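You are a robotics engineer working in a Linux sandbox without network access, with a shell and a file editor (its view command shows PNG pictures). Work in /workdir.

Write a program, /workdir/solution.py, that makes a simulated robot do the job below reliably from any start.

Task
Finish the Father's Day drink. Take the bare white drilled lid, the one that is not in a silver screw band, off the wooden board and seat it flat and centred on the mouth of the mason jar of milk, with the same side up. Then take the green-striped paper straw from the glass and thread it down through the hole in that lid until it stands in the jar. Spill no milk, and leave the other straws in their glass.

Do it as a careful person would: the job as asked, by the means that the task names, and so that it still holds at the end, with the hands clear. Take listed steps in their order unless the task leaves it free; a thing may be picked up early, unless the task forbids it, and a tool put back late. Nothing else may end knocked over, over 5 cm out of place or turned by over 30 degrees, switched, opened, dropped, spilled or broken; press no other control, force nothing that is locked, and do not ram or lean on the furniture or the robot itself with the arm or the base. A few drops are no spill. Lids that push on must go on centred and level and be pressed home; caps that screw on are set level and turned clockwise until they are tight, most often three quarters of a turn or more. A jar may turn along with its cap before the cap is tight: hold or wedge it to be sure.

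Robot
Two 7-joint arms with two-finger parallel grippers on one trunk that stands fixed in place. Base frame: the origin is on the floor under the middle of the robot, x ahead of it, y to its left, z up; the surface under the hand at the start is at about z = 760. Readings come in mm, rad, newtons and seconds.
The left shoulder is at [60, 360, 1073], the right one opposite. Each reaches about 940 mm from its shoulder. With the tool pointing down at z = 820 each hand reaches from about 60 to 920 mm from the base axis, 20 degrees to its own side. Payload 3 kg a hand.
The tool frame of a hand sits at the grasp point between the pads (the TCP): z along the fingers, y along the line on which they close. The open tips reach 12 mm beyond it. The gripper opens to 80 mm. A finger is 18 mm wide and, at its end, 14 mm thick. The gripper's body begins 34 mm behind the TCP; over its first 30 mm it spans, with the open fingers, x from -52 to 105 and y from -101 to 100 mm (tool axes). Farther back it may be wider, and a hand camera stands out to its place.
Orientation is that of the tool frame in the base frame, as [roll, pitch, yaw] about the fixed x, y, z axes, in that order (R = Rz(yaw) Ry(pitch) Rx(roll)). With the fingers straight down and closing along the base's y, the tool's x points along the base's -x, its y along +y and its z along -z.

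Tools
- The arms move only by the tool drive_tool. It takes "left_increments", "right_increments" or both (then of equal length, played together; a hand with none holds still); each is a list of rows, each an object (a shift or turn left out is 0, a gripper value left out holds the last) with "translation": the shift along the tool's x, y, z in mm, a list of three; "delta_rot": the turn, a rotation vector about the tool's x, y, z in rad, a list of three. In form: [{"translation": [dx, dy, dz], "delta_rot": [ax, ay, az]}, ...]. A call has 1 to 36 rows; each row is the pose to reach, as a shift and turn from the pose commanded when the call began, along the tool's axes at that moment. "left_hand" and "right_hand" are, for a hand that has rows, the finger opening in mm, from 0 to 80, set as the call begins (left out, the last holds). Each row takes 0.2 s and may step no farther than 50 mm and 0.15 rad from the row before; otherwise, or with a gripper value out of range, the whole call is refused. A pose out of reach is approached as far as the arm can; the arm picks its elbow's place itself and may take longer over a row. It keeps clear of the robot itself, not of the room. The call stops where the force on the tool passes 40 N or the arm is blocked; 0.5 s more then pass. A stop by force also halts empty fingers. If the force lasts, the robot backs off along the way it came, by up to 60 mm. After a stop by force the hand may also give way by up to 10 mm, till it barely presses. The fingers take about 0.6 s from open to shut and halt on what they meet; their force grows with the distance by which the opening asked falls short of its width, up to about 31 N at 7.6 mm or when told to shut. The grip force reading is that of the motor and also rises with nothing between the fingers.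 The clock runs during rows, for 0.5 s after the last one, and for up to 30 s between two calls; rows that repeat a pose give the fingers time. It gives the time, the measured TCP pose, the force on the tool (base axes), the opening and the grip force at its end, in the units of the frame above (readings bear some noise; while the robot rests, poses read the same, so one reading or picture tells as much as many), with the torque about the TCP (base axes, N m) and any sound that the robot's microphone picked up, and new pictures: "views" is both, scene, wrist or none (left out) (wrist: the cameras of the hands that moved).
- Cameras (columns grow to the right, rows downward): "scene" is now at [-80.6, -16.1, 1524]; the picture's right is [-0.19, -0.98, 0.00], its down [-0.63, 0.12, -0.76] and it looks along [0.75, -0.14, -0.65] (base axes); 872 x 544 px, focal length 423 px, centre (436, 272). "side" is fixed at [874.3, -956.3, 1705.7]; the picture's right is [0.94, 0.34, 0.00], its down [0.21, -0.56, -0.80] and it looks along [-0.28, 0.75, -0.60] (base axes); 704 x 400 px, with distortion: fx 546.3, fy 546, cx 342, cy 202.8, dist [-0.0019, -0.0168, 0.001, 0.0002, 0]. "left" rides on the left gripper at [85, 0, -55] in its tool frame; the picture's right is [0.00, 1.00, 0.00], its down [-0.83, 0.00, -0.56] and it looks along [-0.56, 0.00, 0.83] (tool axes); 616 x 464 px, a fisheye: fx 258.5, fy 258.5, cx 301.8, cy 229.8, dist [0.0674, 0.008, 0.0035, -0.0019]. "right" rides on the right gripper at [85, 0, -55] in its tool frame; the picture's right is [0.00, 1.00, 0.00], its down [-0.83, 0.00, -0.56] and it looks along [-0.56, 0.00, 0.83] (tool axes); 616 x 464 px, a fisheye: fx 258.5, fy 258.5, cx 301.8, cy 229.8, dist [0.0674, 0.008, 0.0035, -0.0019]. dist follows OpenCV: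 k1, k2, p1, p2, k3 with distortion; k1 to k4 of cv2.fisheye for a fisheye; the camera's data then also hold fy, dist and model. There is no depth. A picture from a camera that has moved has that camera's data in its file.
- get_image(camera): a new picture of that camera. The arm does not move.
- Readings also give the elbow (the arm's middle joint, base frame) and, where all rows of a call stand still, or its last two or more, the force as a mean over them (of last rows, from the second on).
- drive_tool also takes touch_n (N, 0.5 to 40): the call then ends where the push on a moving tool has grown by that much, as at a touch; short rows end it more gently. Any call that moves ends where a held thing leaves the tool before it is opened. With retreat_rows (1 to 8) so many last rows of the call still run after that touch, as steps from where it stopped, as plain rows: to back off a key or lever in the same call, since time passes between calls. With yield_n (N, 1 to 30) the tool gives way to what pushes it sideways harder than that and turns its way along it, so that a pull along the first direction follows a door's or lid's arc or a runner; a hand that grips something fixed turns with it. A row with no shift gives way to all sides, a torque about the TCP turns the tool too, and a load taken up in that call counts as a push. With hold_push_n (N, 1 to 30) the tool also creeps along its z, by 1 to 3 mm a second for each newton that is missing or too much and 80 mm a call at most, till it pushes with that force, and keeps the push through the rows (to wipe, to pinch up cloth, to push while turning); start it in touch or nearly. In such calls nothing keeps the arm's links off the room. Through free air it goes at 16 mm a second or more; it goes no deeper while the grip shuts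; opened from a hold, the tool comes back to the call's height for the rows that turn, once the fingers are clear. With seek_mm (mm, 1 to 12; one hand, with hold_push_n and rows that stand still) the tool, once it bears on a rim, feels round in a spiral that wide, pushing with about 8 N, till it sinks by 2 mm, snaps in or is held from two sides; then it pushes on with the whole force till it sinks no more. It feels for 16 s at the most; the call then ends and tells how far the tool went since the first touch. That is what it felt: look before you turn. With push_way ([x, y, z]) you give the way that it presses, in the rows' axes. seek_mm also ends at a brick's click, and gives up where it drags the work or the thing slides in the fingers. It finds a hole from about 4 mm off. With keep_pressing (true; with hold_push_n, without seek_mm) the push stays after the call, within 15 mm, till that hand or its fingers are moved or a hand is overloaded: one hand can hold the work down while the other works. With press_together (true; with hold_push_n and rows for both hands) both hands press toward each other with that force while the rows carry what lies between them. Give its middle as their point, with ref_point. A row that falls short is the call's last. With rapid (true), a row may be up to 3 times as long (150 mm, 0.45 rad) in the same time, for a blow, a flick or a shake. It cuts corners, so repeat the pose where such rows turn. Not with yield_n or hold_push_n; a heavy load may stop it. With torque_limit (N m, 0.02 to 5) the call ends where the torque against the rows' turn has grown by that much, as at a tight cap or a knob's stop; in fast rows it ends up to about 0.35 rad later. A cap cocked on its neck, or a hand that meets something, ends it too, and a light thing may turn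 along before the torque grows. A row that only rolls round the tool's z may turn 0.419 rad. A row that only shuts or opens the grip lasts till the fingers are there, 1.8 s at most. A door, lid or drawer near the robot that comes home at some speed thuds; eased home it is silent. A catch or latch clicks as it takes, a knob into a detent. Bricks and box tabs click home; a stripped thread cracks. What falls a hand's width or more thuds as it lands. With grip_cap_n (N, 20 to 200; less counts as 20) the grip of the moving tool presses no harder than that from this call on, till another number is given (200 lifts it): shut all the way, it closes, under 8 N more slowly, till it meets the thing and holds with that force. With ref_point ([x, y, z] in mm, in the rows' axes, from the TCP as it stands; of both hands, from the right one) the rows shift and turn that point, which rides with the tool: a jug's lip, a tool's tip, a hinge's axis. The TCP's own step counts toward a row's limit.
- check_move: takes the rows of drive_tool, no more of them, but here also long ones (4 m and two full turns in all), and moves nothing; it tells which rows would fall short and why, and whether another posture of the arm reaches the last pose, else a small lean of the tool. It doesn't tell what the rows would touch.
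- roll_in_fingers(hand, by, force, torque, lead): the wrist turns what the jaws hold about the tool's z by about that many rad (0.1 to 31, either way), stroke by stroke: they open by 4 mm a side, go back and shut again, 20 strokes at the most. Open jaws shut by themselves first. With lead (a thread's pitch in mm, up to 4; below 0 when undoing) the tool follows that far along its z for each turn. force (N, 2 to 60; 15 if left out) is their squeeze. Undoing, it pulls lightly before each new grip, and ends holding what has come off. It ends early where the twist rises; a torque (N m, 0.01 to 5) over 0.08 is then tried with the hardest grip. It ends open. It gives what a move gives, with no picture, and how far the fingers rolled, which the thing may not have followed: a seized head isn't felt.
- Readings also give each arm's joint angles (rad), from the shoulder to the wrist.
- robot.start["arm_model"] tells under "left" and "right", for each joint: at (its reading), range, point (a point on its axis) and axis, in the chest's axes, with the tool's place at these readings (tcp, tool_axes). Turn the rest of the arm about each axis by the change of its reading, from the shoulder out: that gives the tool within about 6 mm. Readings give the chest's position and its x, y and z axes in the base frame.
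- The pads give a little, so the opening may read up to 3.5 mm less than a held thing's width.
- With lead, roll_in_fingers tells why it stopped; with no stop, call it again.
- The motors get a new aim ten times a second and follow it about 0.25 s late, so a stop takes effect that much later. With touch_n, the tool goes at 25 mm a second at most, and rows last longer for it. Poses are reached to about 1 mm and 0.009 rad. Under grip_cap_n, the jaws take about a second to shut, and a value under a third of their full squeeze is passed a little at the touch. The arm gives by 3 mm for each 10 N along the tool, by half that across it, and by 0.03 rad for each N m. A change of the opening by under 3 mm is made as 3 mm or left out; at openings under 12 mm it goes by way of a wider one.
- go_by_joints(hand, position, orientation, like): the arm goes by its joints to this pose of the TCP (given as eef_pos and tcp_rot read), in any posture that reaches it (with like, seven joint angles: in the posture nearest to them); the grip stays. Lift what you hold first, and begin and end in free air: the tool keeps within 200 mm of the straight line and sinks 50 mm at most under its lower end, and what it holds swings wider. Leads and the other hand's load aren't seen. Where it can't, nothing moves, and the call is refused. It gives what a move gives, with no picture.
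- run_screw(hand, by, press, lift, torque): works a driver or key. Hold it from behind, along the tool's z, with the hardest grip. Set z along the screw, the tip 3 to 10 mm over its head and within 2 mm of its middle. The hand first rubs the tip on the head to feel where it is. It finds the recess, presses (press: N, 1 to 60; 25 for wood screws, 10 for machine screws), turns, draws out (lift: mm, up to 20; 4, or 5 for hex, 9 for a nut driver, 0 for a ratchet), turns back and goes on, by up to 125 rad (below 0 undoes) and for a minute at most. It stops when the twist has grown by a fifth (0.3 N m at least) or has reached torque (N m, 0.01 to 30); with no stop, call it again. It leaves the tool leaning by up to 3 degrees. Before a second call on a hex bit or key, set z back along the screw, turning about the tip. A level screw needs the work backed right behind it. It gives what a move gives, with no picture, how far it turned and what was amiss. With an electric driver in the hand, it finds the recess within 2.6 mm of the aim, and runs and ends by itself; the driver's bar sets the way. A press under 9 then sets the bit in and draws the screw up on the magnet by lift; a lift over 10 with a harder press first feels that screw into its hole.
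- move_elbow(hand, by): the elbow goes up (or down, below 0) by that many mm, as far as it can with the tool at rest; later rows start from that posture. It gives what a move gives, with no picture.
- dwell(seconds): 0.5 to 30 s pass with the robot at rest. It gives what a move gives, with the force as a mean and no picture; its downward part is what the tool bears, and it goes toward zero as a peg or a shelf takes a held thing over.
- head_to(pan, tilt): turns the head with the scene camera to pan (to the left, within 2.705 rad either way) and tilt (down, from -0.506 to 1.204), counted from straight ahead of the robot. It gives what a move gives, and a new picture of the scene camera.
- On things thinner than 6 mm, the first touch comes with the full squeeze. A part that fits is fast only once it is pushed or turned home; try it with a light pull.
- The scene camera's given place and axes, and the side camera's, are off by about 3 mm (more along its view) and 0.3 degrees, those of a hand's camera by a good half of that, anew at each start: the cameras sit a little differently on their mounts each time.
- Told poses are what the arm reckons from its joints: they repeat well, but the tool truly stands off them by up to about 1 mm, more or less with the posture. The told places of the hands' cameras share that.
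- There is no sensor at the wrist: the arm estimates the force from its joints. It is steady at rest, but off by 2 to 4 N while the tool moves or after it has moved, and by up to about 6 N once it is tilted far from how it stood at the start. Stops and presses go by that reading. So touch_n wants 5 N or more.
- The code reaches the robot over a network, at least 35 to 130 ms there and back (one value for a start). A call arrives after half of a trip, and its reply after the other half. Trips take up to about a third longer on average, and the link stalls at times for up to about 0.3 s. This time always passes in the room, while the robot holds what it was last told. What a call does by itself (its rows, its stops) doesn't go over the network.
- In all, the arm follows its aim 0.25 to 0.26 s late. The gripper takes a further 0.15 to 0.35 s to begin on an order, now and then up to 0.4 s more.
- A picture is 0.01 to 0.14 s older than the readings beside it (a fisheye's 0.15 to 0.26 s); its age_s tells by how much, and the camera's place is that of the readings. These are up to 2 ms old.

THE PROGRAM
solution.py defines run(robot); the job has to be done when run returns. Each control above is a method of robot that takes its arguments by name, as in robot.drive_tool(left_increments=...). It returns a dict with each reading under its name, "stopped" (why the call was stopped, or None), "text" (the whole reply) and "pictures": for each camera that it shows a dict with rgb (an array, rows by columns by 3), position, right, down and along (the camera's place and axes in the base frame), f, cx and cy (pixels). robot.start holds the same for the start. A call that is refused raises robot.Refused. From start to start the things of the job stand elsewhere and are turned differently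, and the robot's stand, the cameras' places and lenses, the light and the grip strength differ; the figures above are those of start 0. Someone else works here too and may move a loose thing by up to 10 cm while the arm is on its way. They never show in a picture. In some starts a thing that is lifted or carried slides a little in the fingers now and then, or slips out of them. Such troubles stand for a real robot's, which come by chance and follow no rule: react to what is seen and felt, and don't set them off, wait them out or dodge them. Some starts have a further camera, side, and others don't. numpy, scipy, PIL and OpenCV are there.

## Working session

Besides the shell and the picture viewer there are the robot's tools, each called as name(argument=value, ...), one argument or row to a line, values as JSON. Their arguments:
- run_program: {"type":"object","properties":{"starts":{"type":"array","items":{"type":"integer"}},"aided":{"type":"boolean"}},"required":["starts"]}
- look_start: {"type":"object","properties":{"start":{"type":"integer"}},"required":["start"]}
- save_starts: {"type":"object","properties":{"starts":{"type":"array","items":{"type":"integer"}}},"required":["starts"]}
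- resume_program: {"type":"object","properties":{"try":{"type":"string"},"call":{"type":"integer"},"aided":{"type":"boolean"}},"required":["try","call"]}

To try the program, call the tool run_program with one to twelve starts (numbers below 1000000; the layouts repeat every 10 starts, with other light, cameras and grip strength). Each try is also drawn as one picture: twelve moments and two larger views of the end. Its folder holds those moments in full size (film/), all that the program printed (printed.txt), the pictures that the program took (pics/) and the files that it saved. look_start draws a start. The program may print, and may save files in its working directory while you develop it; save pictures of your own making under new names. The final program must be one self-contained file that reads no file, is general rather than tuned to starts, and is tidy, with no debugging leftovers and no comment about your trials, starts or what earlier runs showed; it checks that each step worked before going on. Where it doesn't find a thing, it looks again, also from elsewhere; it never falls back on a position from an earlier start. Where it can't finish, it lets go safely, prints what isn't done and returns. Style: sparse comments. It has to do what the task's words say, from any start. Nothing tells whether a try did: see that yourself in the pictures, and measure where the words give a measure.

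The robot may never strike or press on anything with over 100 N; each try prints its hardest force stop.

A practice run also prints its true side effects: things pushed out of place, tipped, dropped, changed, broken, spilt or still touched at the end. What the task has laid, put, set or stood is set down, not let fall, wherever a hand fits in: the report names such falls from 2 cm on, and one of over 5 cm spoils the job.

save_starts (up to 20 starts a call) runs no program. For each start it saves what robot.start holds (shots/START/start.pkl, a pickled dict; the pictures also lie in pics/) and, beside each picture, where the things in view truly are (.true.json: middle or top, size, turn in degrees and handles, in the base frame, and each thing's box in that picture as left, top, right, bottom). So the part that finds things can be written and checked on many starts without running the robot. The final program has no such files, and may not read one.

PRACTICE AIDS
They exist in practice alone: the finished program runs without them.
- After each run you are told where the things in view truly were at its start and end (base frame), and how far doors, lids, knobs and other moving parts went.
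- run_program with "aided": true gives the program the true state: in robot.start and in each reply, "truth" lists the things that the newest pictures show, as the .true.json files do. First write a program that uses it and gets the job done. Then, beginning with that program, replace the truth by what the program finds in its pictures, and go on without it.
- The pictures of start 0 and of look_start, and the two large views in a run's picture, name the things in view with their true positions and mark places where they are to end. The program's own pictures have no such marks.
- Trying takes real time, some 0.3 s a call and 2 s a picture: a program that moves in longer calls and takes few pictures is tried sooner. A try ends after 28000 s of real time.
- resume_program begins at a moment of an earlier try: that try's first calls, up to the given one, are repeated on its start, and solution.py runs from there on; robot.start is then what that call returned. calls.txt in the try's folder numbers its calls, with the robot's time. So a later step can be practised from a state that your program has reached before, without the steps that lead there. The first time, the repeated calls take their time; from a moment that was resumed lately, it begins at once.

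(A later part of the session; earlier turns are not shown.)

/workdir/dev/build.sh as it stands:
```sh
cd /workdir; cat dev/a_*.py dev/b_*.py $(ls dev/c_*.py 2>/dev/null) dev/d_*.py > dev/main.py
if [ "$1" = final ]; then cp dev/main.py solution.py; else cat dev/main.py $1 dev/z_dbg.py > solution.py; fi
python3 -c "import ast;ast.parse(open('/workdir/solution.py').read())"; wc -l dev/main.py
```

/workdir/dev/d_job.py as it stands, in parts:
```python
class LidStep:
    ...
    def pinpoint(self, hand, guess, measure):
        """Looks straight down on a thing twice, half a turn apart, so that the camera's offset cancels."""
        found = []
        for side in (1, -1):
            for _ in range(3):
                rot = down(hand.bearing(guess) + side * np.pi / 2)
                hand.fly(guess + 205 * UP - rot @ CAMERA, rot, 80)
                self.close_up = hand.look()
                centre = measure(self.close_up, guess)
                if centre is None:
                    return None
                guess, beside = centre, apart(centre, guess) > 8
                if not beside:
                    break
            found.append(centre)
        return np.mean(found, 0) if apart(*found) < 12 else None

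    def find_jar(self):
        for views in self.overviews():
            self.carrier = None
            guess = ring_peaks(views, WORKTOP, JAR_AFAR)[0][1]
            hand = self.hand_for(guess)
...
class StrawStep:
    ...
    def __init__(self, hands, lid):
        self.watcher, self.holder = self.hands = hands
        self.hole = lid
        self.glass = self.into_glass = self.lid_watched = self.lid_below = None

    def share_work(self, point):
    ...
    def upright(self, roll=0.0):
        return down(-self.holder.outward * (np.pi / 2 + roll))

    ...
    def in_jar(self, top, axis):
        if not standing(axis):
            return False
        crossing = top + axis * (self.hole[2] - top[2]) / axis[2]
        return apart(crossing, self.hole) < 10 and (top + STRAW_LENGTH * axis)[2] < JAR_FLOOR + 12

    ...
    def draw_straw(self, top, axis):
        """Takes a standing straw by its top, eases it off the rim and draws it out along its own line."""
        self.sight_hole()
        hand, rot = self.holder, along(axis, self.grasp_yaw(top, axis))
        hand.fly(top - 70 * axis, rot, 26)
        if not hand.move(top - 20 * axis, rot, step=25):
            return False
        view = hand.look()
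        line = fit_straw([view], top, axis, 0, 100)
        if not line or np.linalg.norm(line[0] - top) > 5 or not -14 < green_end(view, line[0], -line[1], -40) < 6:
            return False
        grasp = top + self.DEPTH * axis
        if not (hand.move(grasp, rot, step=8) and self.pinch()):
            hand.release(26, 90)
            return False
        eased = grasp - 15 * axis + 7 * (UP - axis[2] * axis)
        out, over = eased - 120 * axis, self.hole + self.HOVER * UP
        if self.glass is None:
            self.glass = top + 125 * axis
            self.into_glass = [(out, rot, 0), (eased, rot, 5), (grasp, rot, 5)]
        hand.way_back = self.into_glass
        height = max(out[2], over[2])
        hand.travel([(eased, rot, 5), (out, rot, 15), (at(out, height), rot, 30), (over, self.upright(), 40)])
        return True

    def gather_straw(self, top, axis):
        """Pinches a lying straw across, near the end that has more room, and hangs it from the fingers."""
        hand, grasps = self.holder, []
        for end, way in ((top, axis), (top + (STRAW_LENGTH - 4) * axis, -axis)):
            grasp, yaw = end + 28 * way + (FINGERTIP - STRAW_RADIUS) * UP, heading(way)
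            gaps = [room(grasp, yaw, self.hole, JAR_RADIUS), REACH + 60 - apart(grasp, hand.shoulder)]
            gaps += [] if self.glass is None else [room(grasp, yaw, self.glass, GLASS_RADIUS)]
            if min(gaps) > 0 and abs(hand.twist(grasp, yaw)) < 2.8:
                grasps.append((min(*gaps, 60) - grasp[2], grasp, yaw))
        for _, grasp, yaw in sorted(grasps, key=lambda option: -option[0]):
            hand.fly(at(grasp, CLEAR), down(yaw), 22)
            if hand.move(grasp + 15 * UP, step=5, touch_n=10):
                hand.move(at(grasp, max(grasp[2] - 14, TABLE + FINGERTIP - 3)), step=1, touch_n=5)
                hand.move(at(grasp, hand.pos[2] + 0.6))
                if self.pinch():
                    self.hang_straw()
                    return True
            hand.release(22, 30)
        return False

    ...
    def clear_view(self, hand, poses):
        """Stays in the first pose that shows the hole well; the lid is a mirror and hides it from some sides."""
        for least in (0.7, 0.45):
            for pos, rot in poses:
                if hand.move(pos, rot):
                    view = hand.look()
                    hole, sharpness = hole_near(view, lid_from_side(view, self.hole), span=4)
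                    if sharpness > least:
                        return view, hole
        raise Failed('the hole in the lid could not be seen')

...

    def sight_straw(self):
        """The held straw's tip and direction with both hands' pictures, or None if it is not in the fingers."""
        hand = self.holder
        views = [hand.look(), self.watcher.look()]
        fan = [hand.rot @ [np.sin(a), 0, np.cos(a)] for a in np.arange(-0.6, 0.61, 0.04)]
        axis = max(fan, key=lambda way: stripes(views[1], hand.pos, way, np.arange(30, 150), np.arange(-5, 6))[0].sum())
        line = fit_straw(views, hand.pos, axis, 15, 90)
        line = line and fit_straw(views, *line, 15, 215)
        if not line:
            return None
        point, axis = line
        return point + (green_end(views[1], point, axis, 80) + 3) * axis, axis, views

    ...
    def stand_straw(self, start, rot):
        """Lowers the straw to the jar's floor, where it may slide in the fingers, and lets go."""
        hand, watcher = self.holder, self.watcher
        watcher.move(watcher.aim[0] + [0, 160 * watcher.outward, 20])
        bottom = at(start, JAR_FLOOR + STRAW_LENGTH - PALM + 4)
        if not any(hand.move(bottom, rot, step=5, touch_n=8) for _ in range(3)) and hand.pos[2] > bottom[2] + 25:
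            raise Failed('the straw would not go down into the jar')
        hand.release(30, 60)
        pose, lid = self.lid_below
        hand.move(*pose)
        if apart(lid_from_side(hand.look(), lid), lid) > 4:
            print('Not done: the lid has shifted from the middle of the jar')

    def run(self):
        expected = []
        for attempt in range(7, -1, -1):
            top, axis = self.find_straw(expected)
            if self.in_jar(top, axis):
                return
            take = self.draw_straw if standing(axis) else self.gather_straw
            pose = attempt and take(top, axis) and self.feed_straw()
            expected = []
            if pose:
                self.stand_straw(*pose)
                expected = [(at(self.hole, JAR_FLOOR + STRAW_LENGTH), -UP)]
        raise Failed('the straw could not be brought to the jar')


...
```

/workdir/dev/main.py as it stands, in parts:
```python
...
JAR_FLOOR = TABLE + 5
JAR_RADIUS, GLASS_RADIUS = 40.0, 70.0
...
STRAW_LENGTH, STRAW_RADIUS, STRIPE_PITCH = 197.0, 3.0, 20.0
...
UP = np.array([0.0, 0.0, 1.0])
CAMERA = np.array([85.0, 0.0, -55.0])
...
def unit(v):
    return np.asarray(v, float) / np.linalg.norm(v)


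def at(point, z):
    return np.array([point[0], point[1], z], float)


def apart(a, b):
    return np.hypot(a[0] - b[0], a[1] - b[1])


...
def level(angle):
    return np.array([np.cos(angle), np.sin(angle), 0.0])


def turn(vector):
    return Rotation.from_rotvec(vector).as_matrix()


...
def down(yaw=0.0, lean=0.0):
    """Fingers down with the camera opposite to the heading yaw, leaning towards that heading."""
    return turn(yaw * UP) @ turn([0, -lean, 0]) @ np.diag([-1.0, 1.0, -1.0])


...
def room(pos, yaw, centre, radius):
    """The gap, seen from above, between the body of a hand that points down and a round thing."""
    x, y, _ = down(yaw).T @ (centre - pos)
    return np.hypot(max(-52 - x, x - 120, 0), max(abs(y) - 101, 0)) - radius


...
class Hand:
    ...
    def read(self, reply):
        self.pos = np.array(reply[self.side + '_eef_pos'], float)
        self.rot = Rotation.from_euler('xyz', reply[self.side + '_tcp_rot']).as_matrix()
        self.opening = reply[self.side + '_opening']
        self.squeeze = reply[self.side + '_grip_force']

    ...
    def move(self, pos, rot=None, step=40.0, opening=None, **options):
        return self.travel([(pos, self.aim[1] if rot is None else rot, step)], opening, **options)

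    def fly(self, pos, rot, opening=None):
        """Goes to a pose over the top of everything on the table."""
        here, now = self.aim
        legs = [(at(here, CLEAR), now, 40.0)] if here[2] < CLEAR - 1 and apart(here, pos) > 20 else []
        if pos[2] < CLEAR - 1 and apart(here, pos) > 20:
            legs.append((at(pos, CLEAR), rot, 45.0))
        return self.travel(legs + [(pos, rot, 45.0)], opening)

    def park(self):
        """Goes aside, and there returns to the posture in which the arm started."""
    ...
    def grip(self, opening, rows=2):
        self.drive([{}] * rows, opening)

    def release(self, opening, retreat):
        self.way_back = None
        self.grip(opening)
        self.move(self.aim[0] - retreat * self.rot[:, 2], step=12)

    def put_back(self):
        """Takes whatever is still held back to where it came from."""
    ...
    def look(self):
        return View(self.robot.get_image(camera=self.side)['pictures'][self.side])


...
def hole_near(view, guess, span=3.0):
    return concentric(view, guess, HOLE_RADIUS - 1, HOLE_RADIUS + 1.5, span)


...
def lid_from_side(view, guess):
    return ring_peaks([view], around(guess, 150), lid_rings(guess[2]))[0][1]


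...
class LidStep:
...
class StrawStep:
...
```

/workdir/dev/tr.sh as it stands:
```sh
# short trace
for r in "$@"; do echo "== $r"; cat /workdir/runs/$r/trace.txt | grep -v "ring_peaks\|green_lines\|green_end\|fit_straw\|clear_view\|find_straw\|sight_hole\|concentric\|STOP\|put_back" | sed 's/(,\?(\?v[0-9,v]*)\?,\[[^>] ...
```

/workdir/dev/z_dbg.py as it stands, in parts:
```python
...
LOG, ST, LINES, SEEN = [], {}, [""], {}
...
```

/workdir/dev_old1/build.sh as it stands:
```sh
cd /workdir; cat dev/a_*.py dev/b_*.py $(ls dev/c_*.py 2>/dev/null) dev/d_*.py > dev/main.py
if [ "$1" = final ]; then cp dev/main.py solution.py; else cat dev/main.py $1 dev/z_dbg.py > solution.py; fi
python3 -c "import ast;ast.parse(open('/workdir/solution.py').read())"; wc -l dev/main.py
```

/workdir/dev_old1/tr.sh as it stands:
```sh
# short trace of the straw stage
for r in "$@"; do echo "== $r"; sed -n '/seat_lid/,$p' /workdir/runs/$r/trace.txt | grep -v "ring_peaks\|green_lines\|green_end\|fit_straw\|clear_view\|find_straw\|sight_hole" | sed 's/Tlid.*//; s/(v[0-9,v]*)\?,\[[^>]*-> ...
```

```bash
cd /workdir/dev; python3 - <<'E'
s=open('d_job.py').read()
s=s.replace('''        self.hole = lid
        self.glass = self.into_glass = self.lid_watched = self.lid_below = None
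''','''        self.lid = lid
        self.hole = self.lid_watched = self.above_lid = self.glass = self.into_glass = None
''')
s=s.replace('''        crossing = top + axis * (self.hole[2] - top[2]) / axis[2]
        return apart(crossing, self.hole) < 10 and''','''        crossing = top + axis * (self.lid[2] - top[2]) / axis[2]
        return apart(crossing, self.lid) < 20 and''')
s=s.replace("gaps = [room(grasp, yaw, self.hole, JAR_RADIUS),","gaps = [room(grasp, yaw, self.lid, JAR_RADIUS),")
old=s[s.index("        for _ in range(3):\n            over = self.hole"):s.index("    def sight_straw")]
new='''        for _ in range(3):
            over = self.lid + self.HOVER * UP
            holder.fly(over, self.upright())
            above, self.lid = self.clear_view(holder, [(over, self.upright(roll)) for roll in (0, 0.3, -0.3)])
            if apart(self.lid, over) < 15:
                break
        self.above_lid, poses = holder.aim, []
        for facing in watcher.outward * np.array([-0.8, -1.0, -0.55]):
            rot = down(facing, 0.9)
            poses.append((self.lid - 200 * level(facing) + 95 * UP - rot @ CAMERA, rot))
        watcher.move(poses[0][0] + [0, 120 * watcher.outward, 20], poses[0][1])
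        beside, self.lid_watched = self.clear_view(watcher, poses)
        # An oblique view places the hole only across its line of sight. Its offset cancels against the straw's.
        first, second = unit(np.cross(UP, self.lid - above.eye)), unit(np.cross(UP, self.lid_watched - beside.eye))
        self.hole = np.linalg.solve([first, second, UP], [first @ self.lid, second @ self.lid_watched, self.lid[2]])

'''
s=s.replace(old,new)
s=s.replace("hole, sharpness = hole_near(view, lid_from_side(view, self.hole), span=4)","hole, sharpness = hole_near(view, lid_from_side(view, self.lid), span=4)")
s=s.replace('''        pose, lid = self.lid_below
        hand.move(*pose)
        if apart(lid_from_side(hand.look(), lid), lid) > 4:''','''        hand.move(*self.above_lid)
        if apart(lid_from_side(hand.look(), self.lid), self.lid) > 4:''')
s=s.replace("expected = [(at(self.hole, JAR_FLOOR + STRAW_LENGTH), -UP)]","expected = [(at(self.lid, JAR_FLOOR + STRAW_LENGTH), -UP)]")
s=s.replace("out, over = eased - 120 * axis, self.hole + self.HOVER * UP","out, over = eased - 120 * axis, self.lid + self.HOVER * UP")
open('d_job.py','w').write(s)
E
grep -n "self.hole" d_job.py; cd ..; cat > dev/x8.py <<'E'

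def run(robot):
    L = Hand(robot, 'left')
    L.release(80, 20); L.grip(80, 10)
E
bash dev/build.sh dev/x8.py; sed -n 19,24p runs/039_start49/calls.txt; sed -n 19,23p runs/046_start44/calls.txt
```

```text
226:        self.hole = self.lid_watched = self.above_lid = self.glass = self.into_glass = None
384:        self.hole = np.linalg.solve([first, second, UP], [first @ self.lid, second @ self.lid_watched, self.lid[2]])
407:            gap, tilt = tip[2] - self.hole[2], swing(axis, -UP)
408:            start = self.hole + [*beside, 11] - turn(tilt) @ (tip - hand.pos)
412:            elif apart(lid_from_side(views[1], self.hole), self.lid_watched) > 6:
414:            elif apart(tip, self.hole) > 2.5 or np.linalg.norm(tilt) > 0.012:
424:        lowest = at(start, self.hole[2] + STRAW_LENGTH - PALM)
429:            if sight and apart(sight[0], self.hole) < 4:
902 dev/main.py
19 44.0 s get_image
20 46.1 s drive_tool
21 47.5 s drive_tool
22 48.6 s drive_tool
23 50.0 s drive_tool
24 53.8 s drive_tool
19 47.0 s drive_tool
20 49.7 s drive_tool
21 51.0 s drive_tool
22 52.4 s drive_tool
23 56.2 s drive_tool
```

resume_program(
  try="039_start49",
  call=22,
)

```text
start 49: the program ran to its end; ended at 53 s after 3 calls; force stops 0; side effects: none; picture: runs/055_start49/film.png
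truly, at the start (base frame, mm): drilled jar lid middle [650.0, 170.0, 795.0], turned -90.0 degrees; mason jar middle [680.0, -78.0, 821.0], turned 109.0 degrees; paper straw middle [952.0, -226.0, 858.0], turned -156.0 degrees; bottle cap middle [610.0, -430.0, 977.0], turned -105.0 degrees; original almond milk bottle middle [610.0, -430.0, 871.0], turned -105.0 degrees; pine backing board middle [691.0, 240.0, 776.0], turned -90.0 degrees; screw band middle [753.0, 83.0, 801.0], turned -15.0 degrees; pilot-holed jar lid middle [753.0, 83.0, 796.0], turned -15.0 degrees; drill chuck middle [853.0, 94.0, 796.0], turned to -0.0 degrees (shut 0.0, open 360.0); clippers handle middle [763.0, -200.0, 765.0], turned to 20.0 degrees (shut 0.0, open 20.0); centre punch middle [766.0, -348.0, 765.0], turned -15.0 degrees; wire clippers middle [799.0, -212.0, 765.0], turned 70.0 degrees
truly, at the end (base frame, mm): drilled jar lid middle [649.0, 170.0, 795.0], turned -79.0 degrees; mason jar middle [680.0, -78.0, 821.0], turned 109.0 degrees; paper straw middle [952.0, -226.0, 858.0], turned -156.0 degrees; screw band middle [753.0, 83.0, 801.0], turned -15.0 degrees; pilot-holed jar lid middle [753.0, 83.0, 796.0], turned -15.0 degrees; pine backing board middle [691.0, 240.0, 776.0], turned -90.0 degrees; bottle cap middle [610.0, -430.0, 977.0], turned -105.0 degrees; drill chuck middle [853.0, 94.0, 796.0], turned to -0.0 degrees (shut 0.0, open 360.0); drill trigger middle [942.0, 105.0, 795.0], slid to -0.0 (shut 0.0, open 7.0); drill direction switch middle [949.0, 81.0, 798.0], slid to 4.0 (shut -4.0, open 4.0); cordless drill middle [968.0, 105.0, 794.0], turned 153.0 degrees; original almond milk bottle middle [610.0, -430.0, 871.0], turned -105.0 degrees;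 clippers handle middle [763.0, -200.0, 765.0], turned to 20.0 degrees (shut 0.0, open 20.0); battery pack middle [1016.0, 188.0, 794.0], turned 153.0 degrees; wire clippers middle [799.0, -212.0, 765.0], turned 70.0 degrees; chalk marker middle [632.0, 531.0, 768.0], turned -86.0 degrees
truly, parts that move: drill chuck turns from 0 (shut) to 360 (open) degrees: -0 at the start, -0 to -0 on the way, -0 at the end; clippers handle turns from 0 (shut) to 20 (open) degrees: 20 at the start, 20 to 20 on the way, 20 at the end; drill speed switch slides from 0 (shut) to 9 (open) mm: 0 at the start, 0 to 0 on the way, 0 at the end; drill direction switch slides from -4 (shut) to 4 (open) mm: 4 at the start, 4 to 4 on the way, 4 at the end; drill trigger slides from 0 (shut) to 7 (open) mm: -0 at the start, -0 to -0 on the way, -0 at the end
t=53 pics=0 real=5
```

resume_program(
  try="046_start44",
  call=21,
)

```text
start 44: the program ran to its end; ended at 56 s after 3 calls; force stops 0; side effects: none; picture: runs/056_start44/film.png
truly, at the start (base frame, mm): drilled jar lid middle [550.0, 220.0, 795.0], turned -90.0 degrees; mason jar middle [525.0, -175.0, 821.0], turned -49.0 degrees; paper straw middle [852.0, -176.0, 858.0], turned -156.0 degrees; bottle cap middle [510.0, -380.0, 977.0], turned -105.0 degrees; original almond milk bottle middle [510.0, -380.0, 871.0], turned -105.0 degrees; screw band middle [653.0, 133.0, 801.0], turned -15.0 degrees; pilot-holed jar lid middle [653.0, 133.0, 796.0], turned -15.0 degrees; drill chuck middle [753.0, 144.0, 796.0], turned to -0.0 degrees (shut 0.0, open 360.0); pine backing board middle [591.0, 290.0, 776.0], turned -90.0 degrees; drill speed switch middle [815.0, 81.0, 794.0], slid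 to 0.0 (shut 0.0, open 9.0); drill trigger middle [842.0, 156.0, 795.0], slid to -0.0 (shut 0.0, open 7.0); drill direction switch middle [849.0, 131.0, 798.0], slid to 4.0 (shut -4.0, open 4.0); cordless drill middle [868.0, 155.0, 794.0], turned 153.0 degrees; battery pack middle [916.0, 238.0, 794.0], turned 153.0 degrees
truly, at the end (base frame, mm): 
truly, parts that move: drill chuck turns from 0 (shut) to 360 (open) degrees: -0 at the start, -0 to -0 on the way, -0 at the end; drill speed switch slides from 0 (shut) to 9 (open) mm: 0 at the start, 0 to 0 on the way, 0 at the end; drill trigger slides from 0 (shut) to 7 (open) mm: -0 at the start, -0 to -0 on the way, -0 at the end; drill direction switch slides from -4 (shut) to 4 (open) mm: 4 at the start, 4 to 4 on the way, 4 at the end; kitchen scale tare button slides from 0 (shut) to 2 (open) mm: -0 at the start, -0 to -0 on the way, -0 at the end; clippers handle turns from 0 (shut) to 20 (open) degrees: 20 at the start, 20 to 20 on the way, 20 at the end
t=56 pics=0 real=7
```

```bash
cd /workdir; cat > dev/x9.py <<'E'

def run(robot):
    hands = L, R = Hand(robot, 'left'), Hand(robot, 'right')
    lid = LidStep(robot, hands).run()
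    S = StrawStep(hands, lid)
    part = {461: 0.15, 466: 0.45, 515: 0.7, 525: 0.3, 512: 0.88, 495: 0.6, 480: 0.05, 456: 0.8, 680: 0.5, 604: 0.65}
    jars = {461: -98, 466: -124, 515: -103, 525: -175, 512: -81, 495: -94, 480: -78, 456: -59, 680: -78, 604: -231}
    k = min(jars, key=lambda x: apart(lid, (x, jars[x])))
    tr = R.travel
    def travel(legs, *a, **o):
        if len(legs) == 4 and legs[0][2] == 5 and legs[1][2] == 15:
            del R.travel
            p, rot, _ = legs[2]; q, rot2, _ = legs[3]; f = part[k]
            tr(legs[:3] + [(p + f * (q - p), rot @ turn(f * Rotation.from_matrix(rot.T @ rot2).as_rotvec()), 40)])
            R.grip(14, 5); R.grip(6)
            print('dropped at', R.pos, 't', ST['t'], 'calls', ST['calls'])
            return False
        return tr(legs, *a, **o)
    R.travel = travel
    try: S.run()
    except Failed as e: print('Failed', e)
    for hand in sorted(hands, key=lambda hand: hand.way_back is not None):
        hand.put_back(); hand.park()
E
bash dev/build.sh dev/x9.py
```

```text
902 dev/main.py
```

run_program(
  starts=[20,22,23,25],
  aided=true,
)

```text
start 20: the program ran to its end; ended at 363 s after 189 calls; force stops 0; side effects: none; picture: runs/057_start20/film.png
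truly, at the start (base frame, mm): drilled jar lid middle [550.0, 170.0, 795.0], turned -90.0 degrees; mason jar middle [461.0, -98.0, 821.0], turned -115.0 degrees; paper straw middle [852.0, -226.0, 858.0], turned -156.0 degrees; bottle cap middle [510.0, -430.0, 977.0], turned -105.0 degrees; original almond milk bottle middle [510.0, -430.0, 871.0], turned -105.0 degrees; screw band middle [653.0, 83.0, 801.0], turned -15.0 degrees; pilot-holed jar lid middle [653.0, 83.0, 796.0], turned -15.0 degrees; centre punch middle [666.0, -348.0, 765.0], turned -15.0 degrees; pine backing board middle [591.0, 240.0, 776.0], turned -90.0 degrees; clippers handle middle [663.0, -200.0, 765.0], turned to 20.0 degrees (shut 0.0, open 20.0); wire clippers middle [699.0, -211.0, 765.0], turned 70.0 degrees; drill chuck middle [753.0, 94.0, 796.0], turned to -0.0 degrees (shut 0.0, open 360.0); kitchen scale tare button middle [664.0, -570.0, 779.0], slid to -0.0 (shut 0.0, open 2.0)
truly, at the end (base frame, mm): drilled jar lid middle [460.0, -98.0, 882.0], turned -76.0 degrees; mason jar middle [461.0, -98.0, 821.0], turned -115.0 degrees; paper straw middle [460.0, -99.0, 863.0], turned -67.0 degrees; bottle cap middle [510.0, -430.0, 977.0], turned -105.0 degrees; original almond milk bottle middle [510.0, -430.0, 871.0], turned -105.0 degrees; chalk marker middle [532.0, 531.0, 768.0], turned -86.0 degrees; marker cap middle [582.0, 535.0, 768.0], turned -86.0 degrees; tall chalkboard sticker middle [491.0, 610.0, 761.0], turned -94.0 degrees; pine backing board middle [591.0, 240.0, 776.0], turned -90.0 degrees
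truly, parts that move: clippers handle turns from 0 (shut) to 20 (open) degrees: 20 at the start, 20 to 20 on the way, 20 at the end; drill chuck turns from 0 (shut) to 360 (open) degrees: -0 at the start, -0 to -0 on the way, -0 at the end; kitchen scale tare button slides from 0 (shut) to 2 (open) mm: -0 at the start, -0 to -0 on the way, -0 at the end; drill speed switch slides from 0 (shut) to 9 (open) mm: 0 at the start, 0 to 0 on the way, 0 at the end; drill direction switch slides from -4 (shut) to 4 (open) mm: 4 at the start, 4 to 4 on the way, 4 at the end; drill trigger slides from 0 (shut) to 7 (open) mm: -0 at the start, -0 to -0 on the way, -0 at the end
dropped at [ 725.8 -229.1 1099.3] t 242.6 calls 118
t=363 pics=62 real=651

start 22: the program ran to its end; ended at 827 s after 387 calls; force stops 0; side effects: none; picture: runs/057_start22/film.png
truly, at the start (base frame, mm): drilled jar lid middle [550.0, 220.0, 795.0], turned -90.0 degrees; mason jar middle [466.0, -124.0, 821.0], turned 103.0 degrees; paper straw middle [852.0, -176.0, 858.0], turned -156.0 degrees; bottle cap middle [510.0, -380.0, 977.0], turned -105.0 degrees; original almond milk bottle middle [510.0, -380.0, 871.0], turned -105.0 degrees; centre punch middle [666.0, -298.0, 765.0], turned -15.0 degrees; screw band middle [653.0, 133.0, 801.0], turned -15.0 degrees; clippers handle middle [663.0, -150.0, 765.0], turned to 20.0 degrees (shut 0.0, open 20.0); pilot-holed jar lid middle [653.0, 133.0, 796.0], turned -15.0 degrees; wire clippers middle [699.0, -161.0, 765.0], turned 70.0 degrees; drill chuck middle [753.0, 144.0, 796.0], turned to -0.0 degrees (shut 0.0, open 360.0); pine backing board middle [591.0, 290.0, 776.0], turned -90.0 degrees; kitchen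 scale tare button middle [664.0, -520.0, 779.0], slid to -0.0 (shut 0.0, open 2.0); drill trigger middle [842.0, 156.0, 795.0], slid to -0.0 (shut 0.0, open 7.0); drill speed switch middle [815.0, 81.0, 794.0], slid to 0.0 (shut 0.0, open 9.0)
truly, at the end (base frame, mm): drilled jar lid middle [467.0, -122.0, 882.0], turned -96.0 degrees; mason jar middle [466.0, -124.0, 821.0], turned 103.0 degrees; paper straw middle [467.0, -123.0, 864.0], turned -178.0 degrees; bottle cap middle [510.0, -380.0, 977.0], turned -105.0 degrees; original almond milk bottle middle [510.0, -380.0, 871.0], turned -105.0 degrees; chalk marker middle [532.0, 581.0, 768.0], turned -86.0 degrees; pine backing board middle [591.0, 290.0, 776.0], turned -90.0 degrees; marker cap middle [582.0, 585.0, 768.0], turned -86.0 degrees; kitchen scale tare button middle [664.0, -520.0, 779.0], slid to -0.0 (shut 0.0, open 2.0)
truly, parts that move: clippers handle turns from 0 (shut) to 20 (open) degrees: 20 at the start, 20 to 20 on the way, 20 at the end; drill chuck turns from 0 (shut) to 360 (open) degrees: -0 at the start, -0 to -0 on the way, -0 at the end; kitchen scale tare button slides from 0 (shut) to 2 (open) mm: -0 at the start, -0 to -0 on the way, -0 at the end; drill trigger slides from 0 (shut) to 7 (open) mm: -0 at the start, -0 to -0 on the way, -0 at the end; drill speed switch slides from 0 (shut) to 9 (open) mm: 0 at the start, 0 to 0 on the way, 0 at the end; drill direction switch slides from -4 (shut) to 4 (open) mm: 4 at the start, 4 to 4 on the way, 4 at the end
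dropped at [ 632.8 -168.4 1099. ] t 189.5 calls 104
t=827 pics=68 real=1291

start 23: the program ran to its end; ended at 260 s after 148 calls; force stops 0; side effects: none; picture: runs/057_start23/film.png
truly, at the start (base frame, mm): drilled jar lid middle [600.0, 170.0, 795.0], turned -90.0 degrees; mason jar middle [515.0, -103.0, 821.0], turned 158.0 degrees; paper straw middle [902.0, -226.0, 858.0], turned -156.0 degrees; bottle cap middle [560.0, -430.0, 977.0], turned -105.0 degrees; original almond milk bottle middle [560.0, -430.0, 871.0], turned -105.0 degrees; screw band middle [703.0, 83.0, 801.0], turned -15.0 degrees; pilot-holed jar lid middle [703.0, 83.0, 796.0], turned -15.0 degrees; pine backing board middle [641.0, 240.0, 776.0], turned -90.0 degrees; drill chuck middle [803.0, 94.0, 796.0], turned to -0.0 degrees (shut 0.0, open 360.0)
truly, at the end (base frame, mm): drilled jar lid middle [515.0, -103.0, 882.0], turned -90.0 degrees; mason jar middle [515.0, -103.0, 821.0], turned 158.0 degrees; paper straw middle [515.0, -103.0, 863.0], turned 22.0 degrees; bottle cap middle [560.0, -430.0, 977.0], turned -105.0 degrees; original almond milk bottle middle [560.0, -430.0, 871.0], turned -105.0 degrees; chalk marker middle [582.0, 531.0, 768.0], turned -86.0 degrees; tall chalkboard sticker middle [541.0, 610.0, 761.0], turned -94.0 degrees; marker cap middle [632.0, 535.0, 768.0], turned -86.0 degrees
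truly, parts that move: drill chuck turns from 0 (shut) to 360 (open) degrees: -0 at the start, -0 to -0 on the way, -0 at the end; clippers handle turns from 0 (shut) to 20 (open) degrees: 20 at the start, 20 to 20 on the way, 20 at the end; drill speed switch slides from 0 (shut) to 9 (open) mm: 0 at the start, 0 to 0 on the way, 0 at the end; drill direction switch slides from -4 (shut) to 4 (open) mm: 4 at the start, 4 to 4 on the way, 4 at the end; drill trigger slides from 0 (shut) to 7 (open) mm: -0 at the start, -0 to -0 on the way, -0 at the end; kitchen scale tare button slides from 0 (shut) to 2 (open) mm: -0 at the start, -0 to -0 on the way, -0 at the end
dropped at [ 606.9 -150.5 1098.6] t 133.3 calls 70
t=260 pics=50 real=525

start 25: the program ran to its end; ended at 261 s after 141 calls; force stops 0; side effects: none; picture: runs/057_start25/film.png
truly, at the start (base frame, mm): drilled jar lid middle [600.0, 170.0, 795.0], turned -90.0 degrees; mason jar middle [512.0, -81.0, 821.0], turned 7.0 degrees; paper straw middle [902.0, -226.0, 858.0], turned -156.0 degrees; bottle cap middle [560.0, -430.0, 977.0], turned -105.0 degrees; original almond milk bottle middle [560.0, -430.0, 871.0], turned -105.0 degrees; clippers handle middle [713.0, -200.0, 765.0], turned to 20.0 degrees (shut 0.0, open 20.0); centre punch middle [716.0, -348.0, 765.0], turned -15.0 degrees; wire clippers middle [749.0, -211.0, 765.0], turned 70.0 degrees; screw band middle [703.0, 83.0, 801.0], turned -15.0 degrees; pilot-holed jar lid middle [703.0, 83.0, 796.0], turned -15.0 degrees; pine backing board middle [641.0, 240.0, 776.0], turned -90.0 degrees; paper straw middle [903.0, -193.0, 859.0], turned 110.0 degrees; paper straw middle [937.0, -227.0, 859.0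], turned -70.0 degrees; paper straw middle [938.0, -194.0, 858.0], turned 24.0 degrees
truly, at the end (base frame, mm): drilled jar lid middle [513.0, -81.0, 882.0], turned -90.0 degrees; mason jar middle [512.0, -81.0, 821.0], turned 7.0 degrees; paper straw middle [512.0, -81.0, 863.0], turned -67.0 degrees; bottle cap middle [560.0, -430.0, 977.0], turned -105.0 degrees; original almond milk bottle middle [560.0, -430.0, 871.0], turned -105.0 degrees; chalk marker middle [582.0, 531.0, 768.0], turned -86.0 degrees; tall chalkboard sticker middle [541.0, 610.0, 761.0], turned -94.0 degrees; marker cap middle [632.0, 535.0, 768.0], turned -86.0 degrees
truly, parts that move: clippers handle turns from 0 (shut) to 20 (open) degrees: 20 at the start, 20 to 20 on the way, 20 at the end; drill chuck turns from 0 (shut) to 360 (open) degrees: -0 at the start, -0 to -0 on the way, -0 at the end; drill speed switch slides from 0 (shut) to 9 (open) mm: 0 at the start, 0 to 0 on the way, 0 at the end; drill direction switch slides from -4 (shut) to 4 (open) mm: 4 at the start, 4 to 4 on the way, 4 at the end; drill trigger slides from 0 (shut) to 7 (open) mm: -0 at the start, -0 to -0 on the way, -0 at the end; kitchen scale tare button slides from 0 (shut) to 2 (open) mm: -0 at the start, -0 to -0 on the way, -0 at the end
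dropped at [ 551.8 -101.7 1098.5] t 129.8 calls 64
t=261 pics=47 real=502
```

```bash
cd /workdir; for s in 20 22 23 25; do bash dev/tr.sh 057_start$s | grep -v "pinpoint\|bring_on\|seal_shows\|jar_shift\|in_jar\|aim_straw\|pattern" | tail -n +6 | cut -c1-140; done
```

```text
 45.3 pick_lid: (,left,[548.9 169.8 795. ],[548.9 169.8 804.9],A) -> ([-0.2 0. 10. ],False) Tlid=[549.0, 170.0, 795.0]/0
 47.2 short left [460.4 -97.9 899. ] at [502.5 32.1 909. ] F [-0.3, 2.5, 0.7] call 21
 47.2 seat_lid: (,left,[-0.2 0. 10. ]) -> False Tlid=[520.0, 87.0, 795.0]/0
 52.3 lay_aside: (,left) -> None 
 71.1 find_lid: () -> [519.2 86.7 795. ] Tlid=[520.0, 87.0, 795.0]/0
 86.8 short left [519.2 86.7 800. ] at [519.6 86.4 805.7] F [-0.7, 1.0, 2.6] call 40
 89.7 pick_lid: (,left,[519.2 86.7 795. ],[519.2 86.7 805.2],A) -> ([ 0.3 0. 10. ],False) Tlid=[519.0, 86.0, 795.0]/0
 91.8 short left [460.4 -98.4 899. ] at [474.6 -51.3 908.7] F [-0.9, -0.5, -0.3] call 43
 91.8 seat_lid: (,left,[ 0.3 0. 10. ]) -> False Tlid=[489.0, -32.0, 762.0]/1
 96.8 lay_aside: (,left) -> None 
 114.3 find_lid: () -> [488.4 -31.4 762. ] Tlid=[489.0, -32.0, 762.0]/0
 123.4 short left [497.2 -10.5 772. ] at [498.1 -11.4 775.6] F [-0.5, 0.0, 1.7] call 59
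 132.4 drag_clear: (,[488.4 -31.4 762. ]) -> None 
 152.9 find_lid: () -> [528.2 -22.4 762. ] Tlid=[529.0, -23.0, 762.0]/0
 169.9 short left [528.2 -22.4 767. ] at [528.1 -22.2 772.4] F [-1.1, 1.0, 2.0] call 78
 172.6 pick_lid: (,left,[528.2 -22.4 762. ],[528.2 -22.4 771.9],A) -> ([-0.2 0. 10. ],False) Tlid=[529.0, -23.0, 762.0]/0
 177.0 short left [460.5 -97.2 886. ] at [460.6 -97.4 894.1] F [0.0, -1.1, 3.6] call 83
 179.5 seat_lid: (,left,[-0.2 0. 10. ]) -> True Tlid=[461.0, -98.0, 882.0]/0
 189.7 run: () -> [459.9 -98. 882. ] 
 216.2 study: (,[ 814.4 -240.6 947.4],[ 0.412 0.154 -0.898]) -> ([ 814.3 -238.1 948.3],[ 0.408 0.136 -0.903]) 
 235.1 pinch: () -> True (5.8 0.1)
 242.6 draw_straw: (,[ 814.3 -238.1 948.3],[ 0.408 0.136 -0.903]) -> True Tstraw=[685.0, -250.0, 772.0]/95
 242.6 sight_straw: () -> None Tstraw=[685.0, -250.0, 772.0]/95
 242.6 sight_straw: () -> None Tstraw=[685.0, -250.0, 772.0]/95
 242.6 feed_straw: () -> None Tstraw=[685.0, -250.0, 772.0]/95
 267.2 study: (,[ 778.6 -213.9 782.2],[-0.929 -0.364 -0.073]) -> ([ 772.2 -214.7 784.7],[-0.924 -0.367 -0.102]) 
 284.8 short right [ 619.7 -275.3 769. ] at [ 619.4 -275. 772.5] F [-1.5, -0.5, -0.4] call 140 (5.8 0.1) (5.8 0.7) (5.8 0.6) (5.4 0.4) (5.4 
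 297.7 pinch: () -> True 
 324.5 hang_straw: () -> None Tstraw=[463.0, -98.0, 998.0]/5
 324.5 gather_straw: (,[ 772.2 -214.7 784.7],[-0.924 -0.367 -0.102]) -> True Tstraw=[463.0, -98.0, 998.0]/5
 324.5 sight_straw: () -> ([465.1 -92.4 897.2],[ 0.006 0.08 -0.997],(v51,v52)) Tstraw=[463.0, -98.0, 998.0]/5
 325.8 sight_straw: () -> ([ 462.3 -102.2 896. ],[-0.001 -0.001 -1. ],(v53,v54)) Tstraw=[461.0, -99.0, 998.0]/0
 332.9 sight_straw: () -> ([ 462.2 -101.7 875.8],[-0.002 0.003 -1. ],(v56,v57)) Tstraw=[461.0, -99.0, 937.0]/0
 332.9 probe_hole: (,[ 460.9 -89. 1095.9],A,v53) -> True 
 332.9 feed_straw: () -> ([ 460.9 -89. 1095.9],A) Tstraw=[461.0, -99.0, 937.0]/0
 344.5 stand_straw: (,[ 460.9 -89. 1095.9],A) -> None Tstraw=[460.0, -99.0, 863.0]/0
 359.3 study: (,[462.3 -96.2 962. ],[-0. -0. -1.]) -> ([461.9 -98.3 962.5],[ 0.002 -0. -1. ]) 
 359.3 run: () -> None 
 46.5 pick_lid: (,left,[550.6 221.9 795. ],[550.6 221.9 804.6],A) -> ([ 0.3 0. 10. ],False) Tlid=[551.0, 221.0, 795.0]/0
 48.3 short left [ 467.1 -122.1 899. ] at [513.6 75.4 908.8] F [-1.1, 1.1, -1.6] call 21
 48.3 seat_lid: (,left,[ 0.3 0. 10. ]) -> False Tlid=[535.0, 151.0, 795.0]/0
 53.8 lay_aside: (,left) -> None 
 71.2 find_lid: () -> [535.4 152.8 795. ] Tlid=[535.0, 151.0, 795.0]/0
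 87.5 short left [535.4 152.8 800. ] at [535.1 152.7 805. ] F [-0.4, 1.3, -1.0] call 40
 90.2 pick_lid: (,left,[535.4 152.8 795. ],[535.4 152.8 804.5],A) -> ([ 0.2 0. 10. ],False) Tlid=[536.0, 151.0, 795.0]/0
 95.2 short left [ 467. -121.9 886. ] at [ 467.2 -122. 894. ] F [-0.4, 0.8, 0.0] call 45
 97.7 seat_lid: (,left,[ 0.2 0. 10. ]) -> True Tlid=[467.0, -124.0, 882.0]/0
 108.0 run: () -> [ 468.1 -121.9 882. ] 
 133.8 study: (,[ 810.4 -187.2 943.6],[ 0.407 0.149 -0.901]) -> ([ 812.3 -188.4 944.3],[ 0.402 0.135 -0.906]) 
 181.2 pinch: () -> True (4.9 0.0)
 189.5 draw_straw: (,[ 812.3 -188.4 944.3],[ 0.402 0.135 -0.906]) -> True Tstraw=[582.0, -208.0, 769.0]/94
 189.5 sight_straw: () -> None Tstraw=[582.0, -208.0, 769.0]/94
 189.5 sight_straw: () -> None Tstraw=[582.0, -208.0, 769.0]/94
 189.5 feed_straw: () -> None Tstraw=[582.0, -208.0, 769.0]/94
 220.7 study: (,[ 668.1 -150.4 775.4],[-0.854 -0.519 -0.024]) -> ([ 661.1 -157.6 767.8],[-0.849 -0.524 -0.061]) 
 242.4 short right [ 637.3 -172.2 769. ] at [ 636.7 -171.7 772.4] F [-1.4, 0.0, -0.6] call 132 (9.6 13.9) (9.6 9.4) (9.6 9.3) (9.6 9.3) (9.6
 615.6 pinch: () -> False 
 618.1 gather_straw: (,[ 661.1 -157.6 767.8],[-0.849 -0.524 -0.061]) -> False Tstraw=[589.0, -218.0, 769.0]/94
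 642.6 study: (,[ 609. -199.1 777.6],[ 0.674 0.739 -0.02 ]) -> ([ 451.1 -350.4 739.3],[0.718 0.688 0.106]) 
 649.2 short right [ 471.2 -331.1 766.3] at [ 471.2 -331.4 950.7] F [-1.3, 1.0, 0.1] call 269
 651.5 gather_straw: (,[ 451.1 -350.4 739.3],[0.718 0.688 0.106]) -> False Tstraw=[589.0, -218.0, 769.0]/94
 671.4 study: (,[ 659. -144.9 774.8],[-0.681 -0.732 -0.006]) -> ([ 660.8 -149.4 770.1],[-0.728 -0.681 -0.076]) 
 687.8 short right [ 540.6 -261.8 769. ] at [ 540.9 -262. 772.2] F [-0.4, -0.2, 0.1] call 287 (5.7 0.7) (5.7 0.9) (5.7 0.6) (5.7 0.4) (5.7 0
 756.2 pinch: () -> True 
 782.1 hang_straw: () -> None Tstraw=[465.0, -128.0, 1020.0]/4
 782.1 gather_straw: (,[ 660.8 -149.4 770.1],[-0.728 -0.681 -0.076]) -> True Tstraw=[465.0, -128.0, 1020.0]/4
 782.1 sight_straw: () -> ([ 462.8 -116.3 919.3],[ 0.002 0.088 -0.996],(v54,v55)) Tstraw=[465.0, -128.0, 1020.0]/4
 785.0 sight_straw: () -> ([ 464.2 -116.3 896. ],[-0.001 0. -1. ],(v56,v57)) Tstraw=[467.0, -121.0, 997.0]/1
 790.0 probe_hole: (,[ 467.1 -111.5 1072. ],A,v56) -> False 
 790.0 sight_straw: () -> ([ 465.2 -117.1 914.8],[-0. 0.001 -1. ],(v59,v60)) Tstraw=[467.0, -121.0, 1015.0]/1
 796.5 sight_straw: () -> ([ 464.8 -117.6 885.7],[-0. -0.005 -1. ],(v62,v63)) Tstraw=[467.0, -121.0, 969.0]/1
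 796.5 probe_hole: (,[ 467.1 -112.2 1062.1],A,v59) -> True 
 796.5 feed_straw: () -> ([ 467.1 -112.2 1062.1],A) Tstraw=[467.0, -121.0, 969.0]/1
 808.4 stand_straw: (,[ 467.1 -112.2 1062.1],A) -> None Tstraw=[467.0, -123.0, 864.0]/1
 822.4 study: (,[ 464.8 -125.2 962. ],[-0. -0. -1.]) -> ([ 464.9 -121.6 958.5],[ 0.006 -0.015 -1. ]) 
 822.4 run: () -> None 
 46.0 pick_lid: (,left,[598.7 171.3 795. ],[598.7 171.3 804.6],A) -> ([-0.8 0. 10. ],False) Tlid=[599.0, 170.0, 795.0]/0
 51.4 short left [ 514.6 -100.4 886. ] at [ 514.4 -100.6 892. ] F [-1.5, -0.2, 0.7] call 23
 53.9 seat_lid: (,left,[-0.8 0. 10. ]) -> True Tlid=[515.0, -103.0, 882.0]/0
 64.3 run: () -> [ 513.9 -101.1 882. ] 
 89.9 study: (,[ 862.1 -240.4 941.2],[ 0.42 0.144 -0.896]) -> ([ 865.3 -238.9 941.8],[ 0.405 0.134 -0.905]) 
 124.6 pinch: () -> True (7.0 0.0)
 133.3 draw_straw: (,[ 865.3 -238.9 941.8],[ 0.405 0.134 -0.905]) -> True Tstraw=[529.0, -190.0, 763.0]/90
 133.3 sight_straw: () -> None Tstraw=[529.0, -190.0, 763.0]/90
 133.3 sight_straw: () -> None Tstraw=[529.0, -190.0, 763.0]/90
 133.3 feed_straw: () -> None Tstraw=[529.0, -190.0, 763.0]/90
 164.8 study: (,[ 608.3 -140.6 768.2],[-0.859 -0.512 -0.004]) -> ([ 605.9 -144.2 754.2],[-0.858 -0.514 -0.012]) 
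 180.1 short right [ 464.3 -228.9 769. ] at [ 464.8 -229.1 772.4] F [-0.2, 0.1, 0.2] call 98 (6.2 0.0) (6.4 0.1) (5.4 1.6)
 188.2 pinch: () -> True 
 215.3 hang_straw: () -> None Tstraw=[515.0, -109.0, 994.0]/4
 215.3 gather_straw: (,[ 605.9 -144.2 754.2],[-0.858 -0.514 -0.012]) -> True Tstraw=[515.0, -109.0, 994.0]/4
 215.3 sight_straw: () -> ([ 514.5 -102.8 896.4],[ 0.002 0.071 -0.997],(v36,v37)) Tstraw=[515.0, -109.0, 994.0]/4
 216.6 sight_straw: () -> ([ 515. -103.4 895.6],[-0.002 0.004 -1. ],(v38,v39)) Tstraw=[516.0, -102.0, 993.0]/0
 222.3 probe_hole: (,[ 514.8 -90.8 1095.6],A,v38) -> False 
 222.3 sight_straw: () -> ([ 514.3 -103. 941.7],[ 0.001 -0.003 -1. ],(v41,v42)) Tstraw=[515.0, -102.0, 1039.0]/0
 229.8 sight_straw: () -> ([ 514.5 -103.1 875.1],[-0.002 0.001 -1. ],(v44,v45)) Tstraw=[515.0, -103.0, 970.0]/0
 229.8 probe_hole: (,[ 515. -91.4 1058.7],A,v41) -> True 
 229.8 feed_straw: () -> ([ 515. -91.4 1058.7],A) Tstraw=[515.0, -103.0, 970.0]/0
 241.9 stand_straw: (,[ 515. -91.4 1058.7],A) -> None Tstraw=[515.0, -103.0, 863.0]/0
 256.3 study: (,[ 514.5 -107.3 962. ],[-0. -0. -1.]) -> ([ 514.5 -103.4 957. ],[ 0.004 -0.001 -1. ]) 
 256.3 run: () -> None 
 47.9 pick_lid: (,left,[600.7 170.8 795. ],[600.7 170.8 805.1],A) -> ([-0.2 0. 10. ],False) Tlid=[601.0, 170.0, 795.0]/0
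 52.9 short left [513.2 -79.7 886. ] at [513. -80. 894.3] F [1.2, -1.2, 0.8] call 23
 55.5 seat_lid: (,left,[-0.2 0. 10. ]) -> True Tlid=[513.0, -81.0, 882.0]/0
 66.0 run: () -> [513.7 -80.3 882. ] 
 92.4 study: (,[ 861.5 -243.1 945.1],[ 0.421 0.145 -0.895]) -> ([ 864.8 -239.4 947.3],[ 0.404 0.158 -0.901]) 
 120.7 pinch: () -> True (5.5 0.1)
 129.8 draw_straw: (,[ 864.8 -239.4 947.3],[ 0.404 0.158 -0.901]) -> True Tstraw=[502.0, -188.0, 763.0]/90
 129.8 sight_straw: () -> None Tstraw=[502.0, -188.0, 763.0]/90
 129.8 sight_straw: () -> None Tstraw=[502.0, -188.0, 763.0]/90
 129.8 feed_straw: () -> None Tstraw=[502.0, -188.0, 763.0]/90
 162.5 study: (,[ 530.2 -138.9 771. ],[-0.517 -0.856 -0.007]) -> ([ 551. -108.2 765.5],[-0.52 -0.854 0.005]) 
 180.7 short right [ 465.3 -249.2 769. ] at [ 465.3 -250. 772.1] F [-0.8, 0.3, 1.3] call 92 (6.9 0.1) (5.9 0.0) (5.7 0.2) (5.5 0.2) (5.5 1.4
 194.7 pinch: () -> True 
 221.0 hang_straw: () -> None Tstraw=[514.0, -84.0, 999.0]/4
 221.0 gather_straw: (,[ 551. -108.2 765.5],[-0.52 -0.854 0.005]) -> True Tstraw=[514.0, -84.0, 999.0]/4
 221.0 sight_straw: () -> ([516.4 -78.1 899.3],[ 0.005 0.076 -0.997],(v36,v37)) Tstraw=[514.0, -84.0, 999.0]/4
 222.6 sight_straw: () -> ([514.5 -83.5 895.4],[-0.003 -0.002 -1. ],(v38,v39)) Tstraw=[513.0, -82.0, 996.0]/0
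 229.8 sight_straw: () -> ([514.9 -83. 877.8],[-0.002 -0.002 -1. ],(v41,v42)) Tstraw=[513.0, -81.0, 939.0]/0
 229.8 probe_hole: (,[ 513.6 -70.8 1093.2],A,v38) -> True 
 229.8 feed_straw: () -> ([ 513.6 -70.8 1093.2],A) Tstraw=[513.0, -81.0, 939.0]/0
 242.2 stand_straw: (,[ 513.6 -70.8 1093.2],A) -> None Tstraw=[512.0, -81.0, 863.0]/0
 257.2 study: (,[514.8 -80.8 962. ],[-0. -0. -1.]) -> ([514.7 -78.5 964.5],[-0.002 -0.056 -0.998]) 
 257.2 run: () -> None 
```

```bash
cd /workdir; sed -n 39,44p runs/051_start23/calls.txt; cat > dev/x8.py <<'E'

def run(robot):
    L = Hand(robot, 'left'); rot = L.rot.copy(); jar = np.array([515, -103, 0.])
    def T():
        L.look(); return np.array(SEEN['drilled jar lid']['centre'], float)
    for force, step, opening in ((6, 1, 0), (14, 1, 0), (25, 1, 0), (14, 3, 0), (14, 1, 20), (3, 1, 0)):
        lid = T(); way = unit(at(lid - jar, 0))
        start = lid + max(95 - apart(lid, jar), 0) * way
        L.move(at(start, 790), rot, opening=opening)
        L.move(at(start, 772), step=1.5, touch_n=6); z = L.pos[2]
        L.travel([(L.aim[0], rot, 1)] * 4 + [(L.aim[0] + 12 * way, rot, step)], hold_push_n=force)
        p, F = L.pos.copy(), ST['left_ft_force']
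        L.move(L.aim[0] + 30 * UP)
        print(force, step, opening, 'off', round(apart(start, lid)), 'z', z, p[2], F, 'moved', round(apart(T(), lid), 1))
E
bash dev/build.sh dev/x8.py
```

```text
39 90.7 s get_image
40 94.8 s drive_tool
41 94.9 s get_image
42 101.3 s drive_tool
43 104.7 s drive_tool
44 105.8 s drive_tool
902 dev/main.py
```

resume_program(
  try="051_start23",
  call=40,
  aided=true,
)

```text
start 23: the program ran to its end; ended at 151 s after 36 calls; force stops 0; side effects: none; picture: runs/058_start23/film.png
truly, at the start (base frame, mm): drilled jar lid middle [600.0, 170.0, 795.0], turned -90.0 degrees; mason jar middle [515.0, -103.0, 821.0], turned 158.0 degrees; paper straw middle [902.0, -226.0, 858.0], turned -156.0 degrees; bottle cap middle [560.0, -430.0, 977.0], turned -105.0 degrees; original almond milk bottle middle [560.0, -430.0, 871.0], turned -105.0 degrees; screw band middle [703.0, 83.0, 801.0], turned -15.0 degrees; pilot-holed jar lid middle [703.0, 83.0, 796.0], turned -15.0 degrees; pine backing board middle [641.0, 240.0, 776.0], turned -90.0 degrees; drill chuck middle [803.0, 94.0, 796.0], turned to -0.0 degrees (shut 0.0, open 360.0)
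truly, at the end (base frame, mm): drilled jar lid middle [469.0, -36.0, 762.0], turned -53.0 degrees; mason jar middle [515.0, -103.0, 821.0], turned 158.0 degrees; paper straw middle [902.0, -226.0, 858.0], turned -156.0 degrees; metal shaving middle [618.0, 72.0, 794.0], turned 50.0 degrees; bottle cap middle [560.0, -430.0, 977.0], turned -105.0 degrees; screw band middle [703.0, 83.0, 801.0], turned -15.0 degrees; pilot-holed jar lid middle [703.0, 83.0, 796.0], turned -15.0 degrees; pine backing board middle [641.0, 240.0, 776.0], turned -90.0 degrees; original almond milk bottle middle [560.0, -430.0, 871.0], turned -105.0 degrees; clippers handle middle [713.0, -200.0, 765.0], turned to 20.0 degrees (shut 0.0, open 20.0); wire clippers middle [749.0, -211.0, 765.0], turned 70.0 degrees; drill chuck middle [803.0, 94.0, 796.0], turned to -0.0 degrees (shut 0.0, open 360.0); drill speed switch middle [865.0, 31.0, 794.0], slid to 0.0 (shut 0.0, open 9.0); centre punch middle [716.0, -348.0, 765.0], turned -15.0 degrees
truly, parts that move: drill chuck turns from 0 (shut) to 360 (open) degrees: -0 at the start, -0 to -0 on the way, -0 at the end; clippers handle turns from 0 (shut) to 20 (open) degrees: 20 at the start, 20 to 20 on the way, 20 at the end; drill speed switch slides from 0 (shut) to 9 (open) mm: 0 at the start, 0 to 0 on the way, 0 at the end; drill direction switch slides from -4 (shut) to 4 (open) mm: 4 at the start, 4 to 4 on the way, 4 at the end; drill trigger slides from 0 (shut) to 7 (open) mm: -0 at the start, -0 to -0 on the way, -0 at the end
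6 1 0 off 22 z 775.6 774.7 [0.6, -1.9, 5.6] moved 1.0
14 1 0 off 21 z 775.7 774.6 [1.4, -3.0, 12.8] moved 1.4
25 1 0 off 20 z 775.6 774.4 [1.7, -5.9, 24.8] moved 1.4
14 3 0 off 18 z 775.8 774.9 [0.9, -3.1, 14.2] moved 1.4
14 1 20 off 17 z 776.0 774.9 [2.0, -3.6, 13.3] moved 1.0
3 1 0 off 16 z 776.0 775.2 [0.4, -0.3, 2.5] moved 2.2
t=151 pics=12 real=79
```

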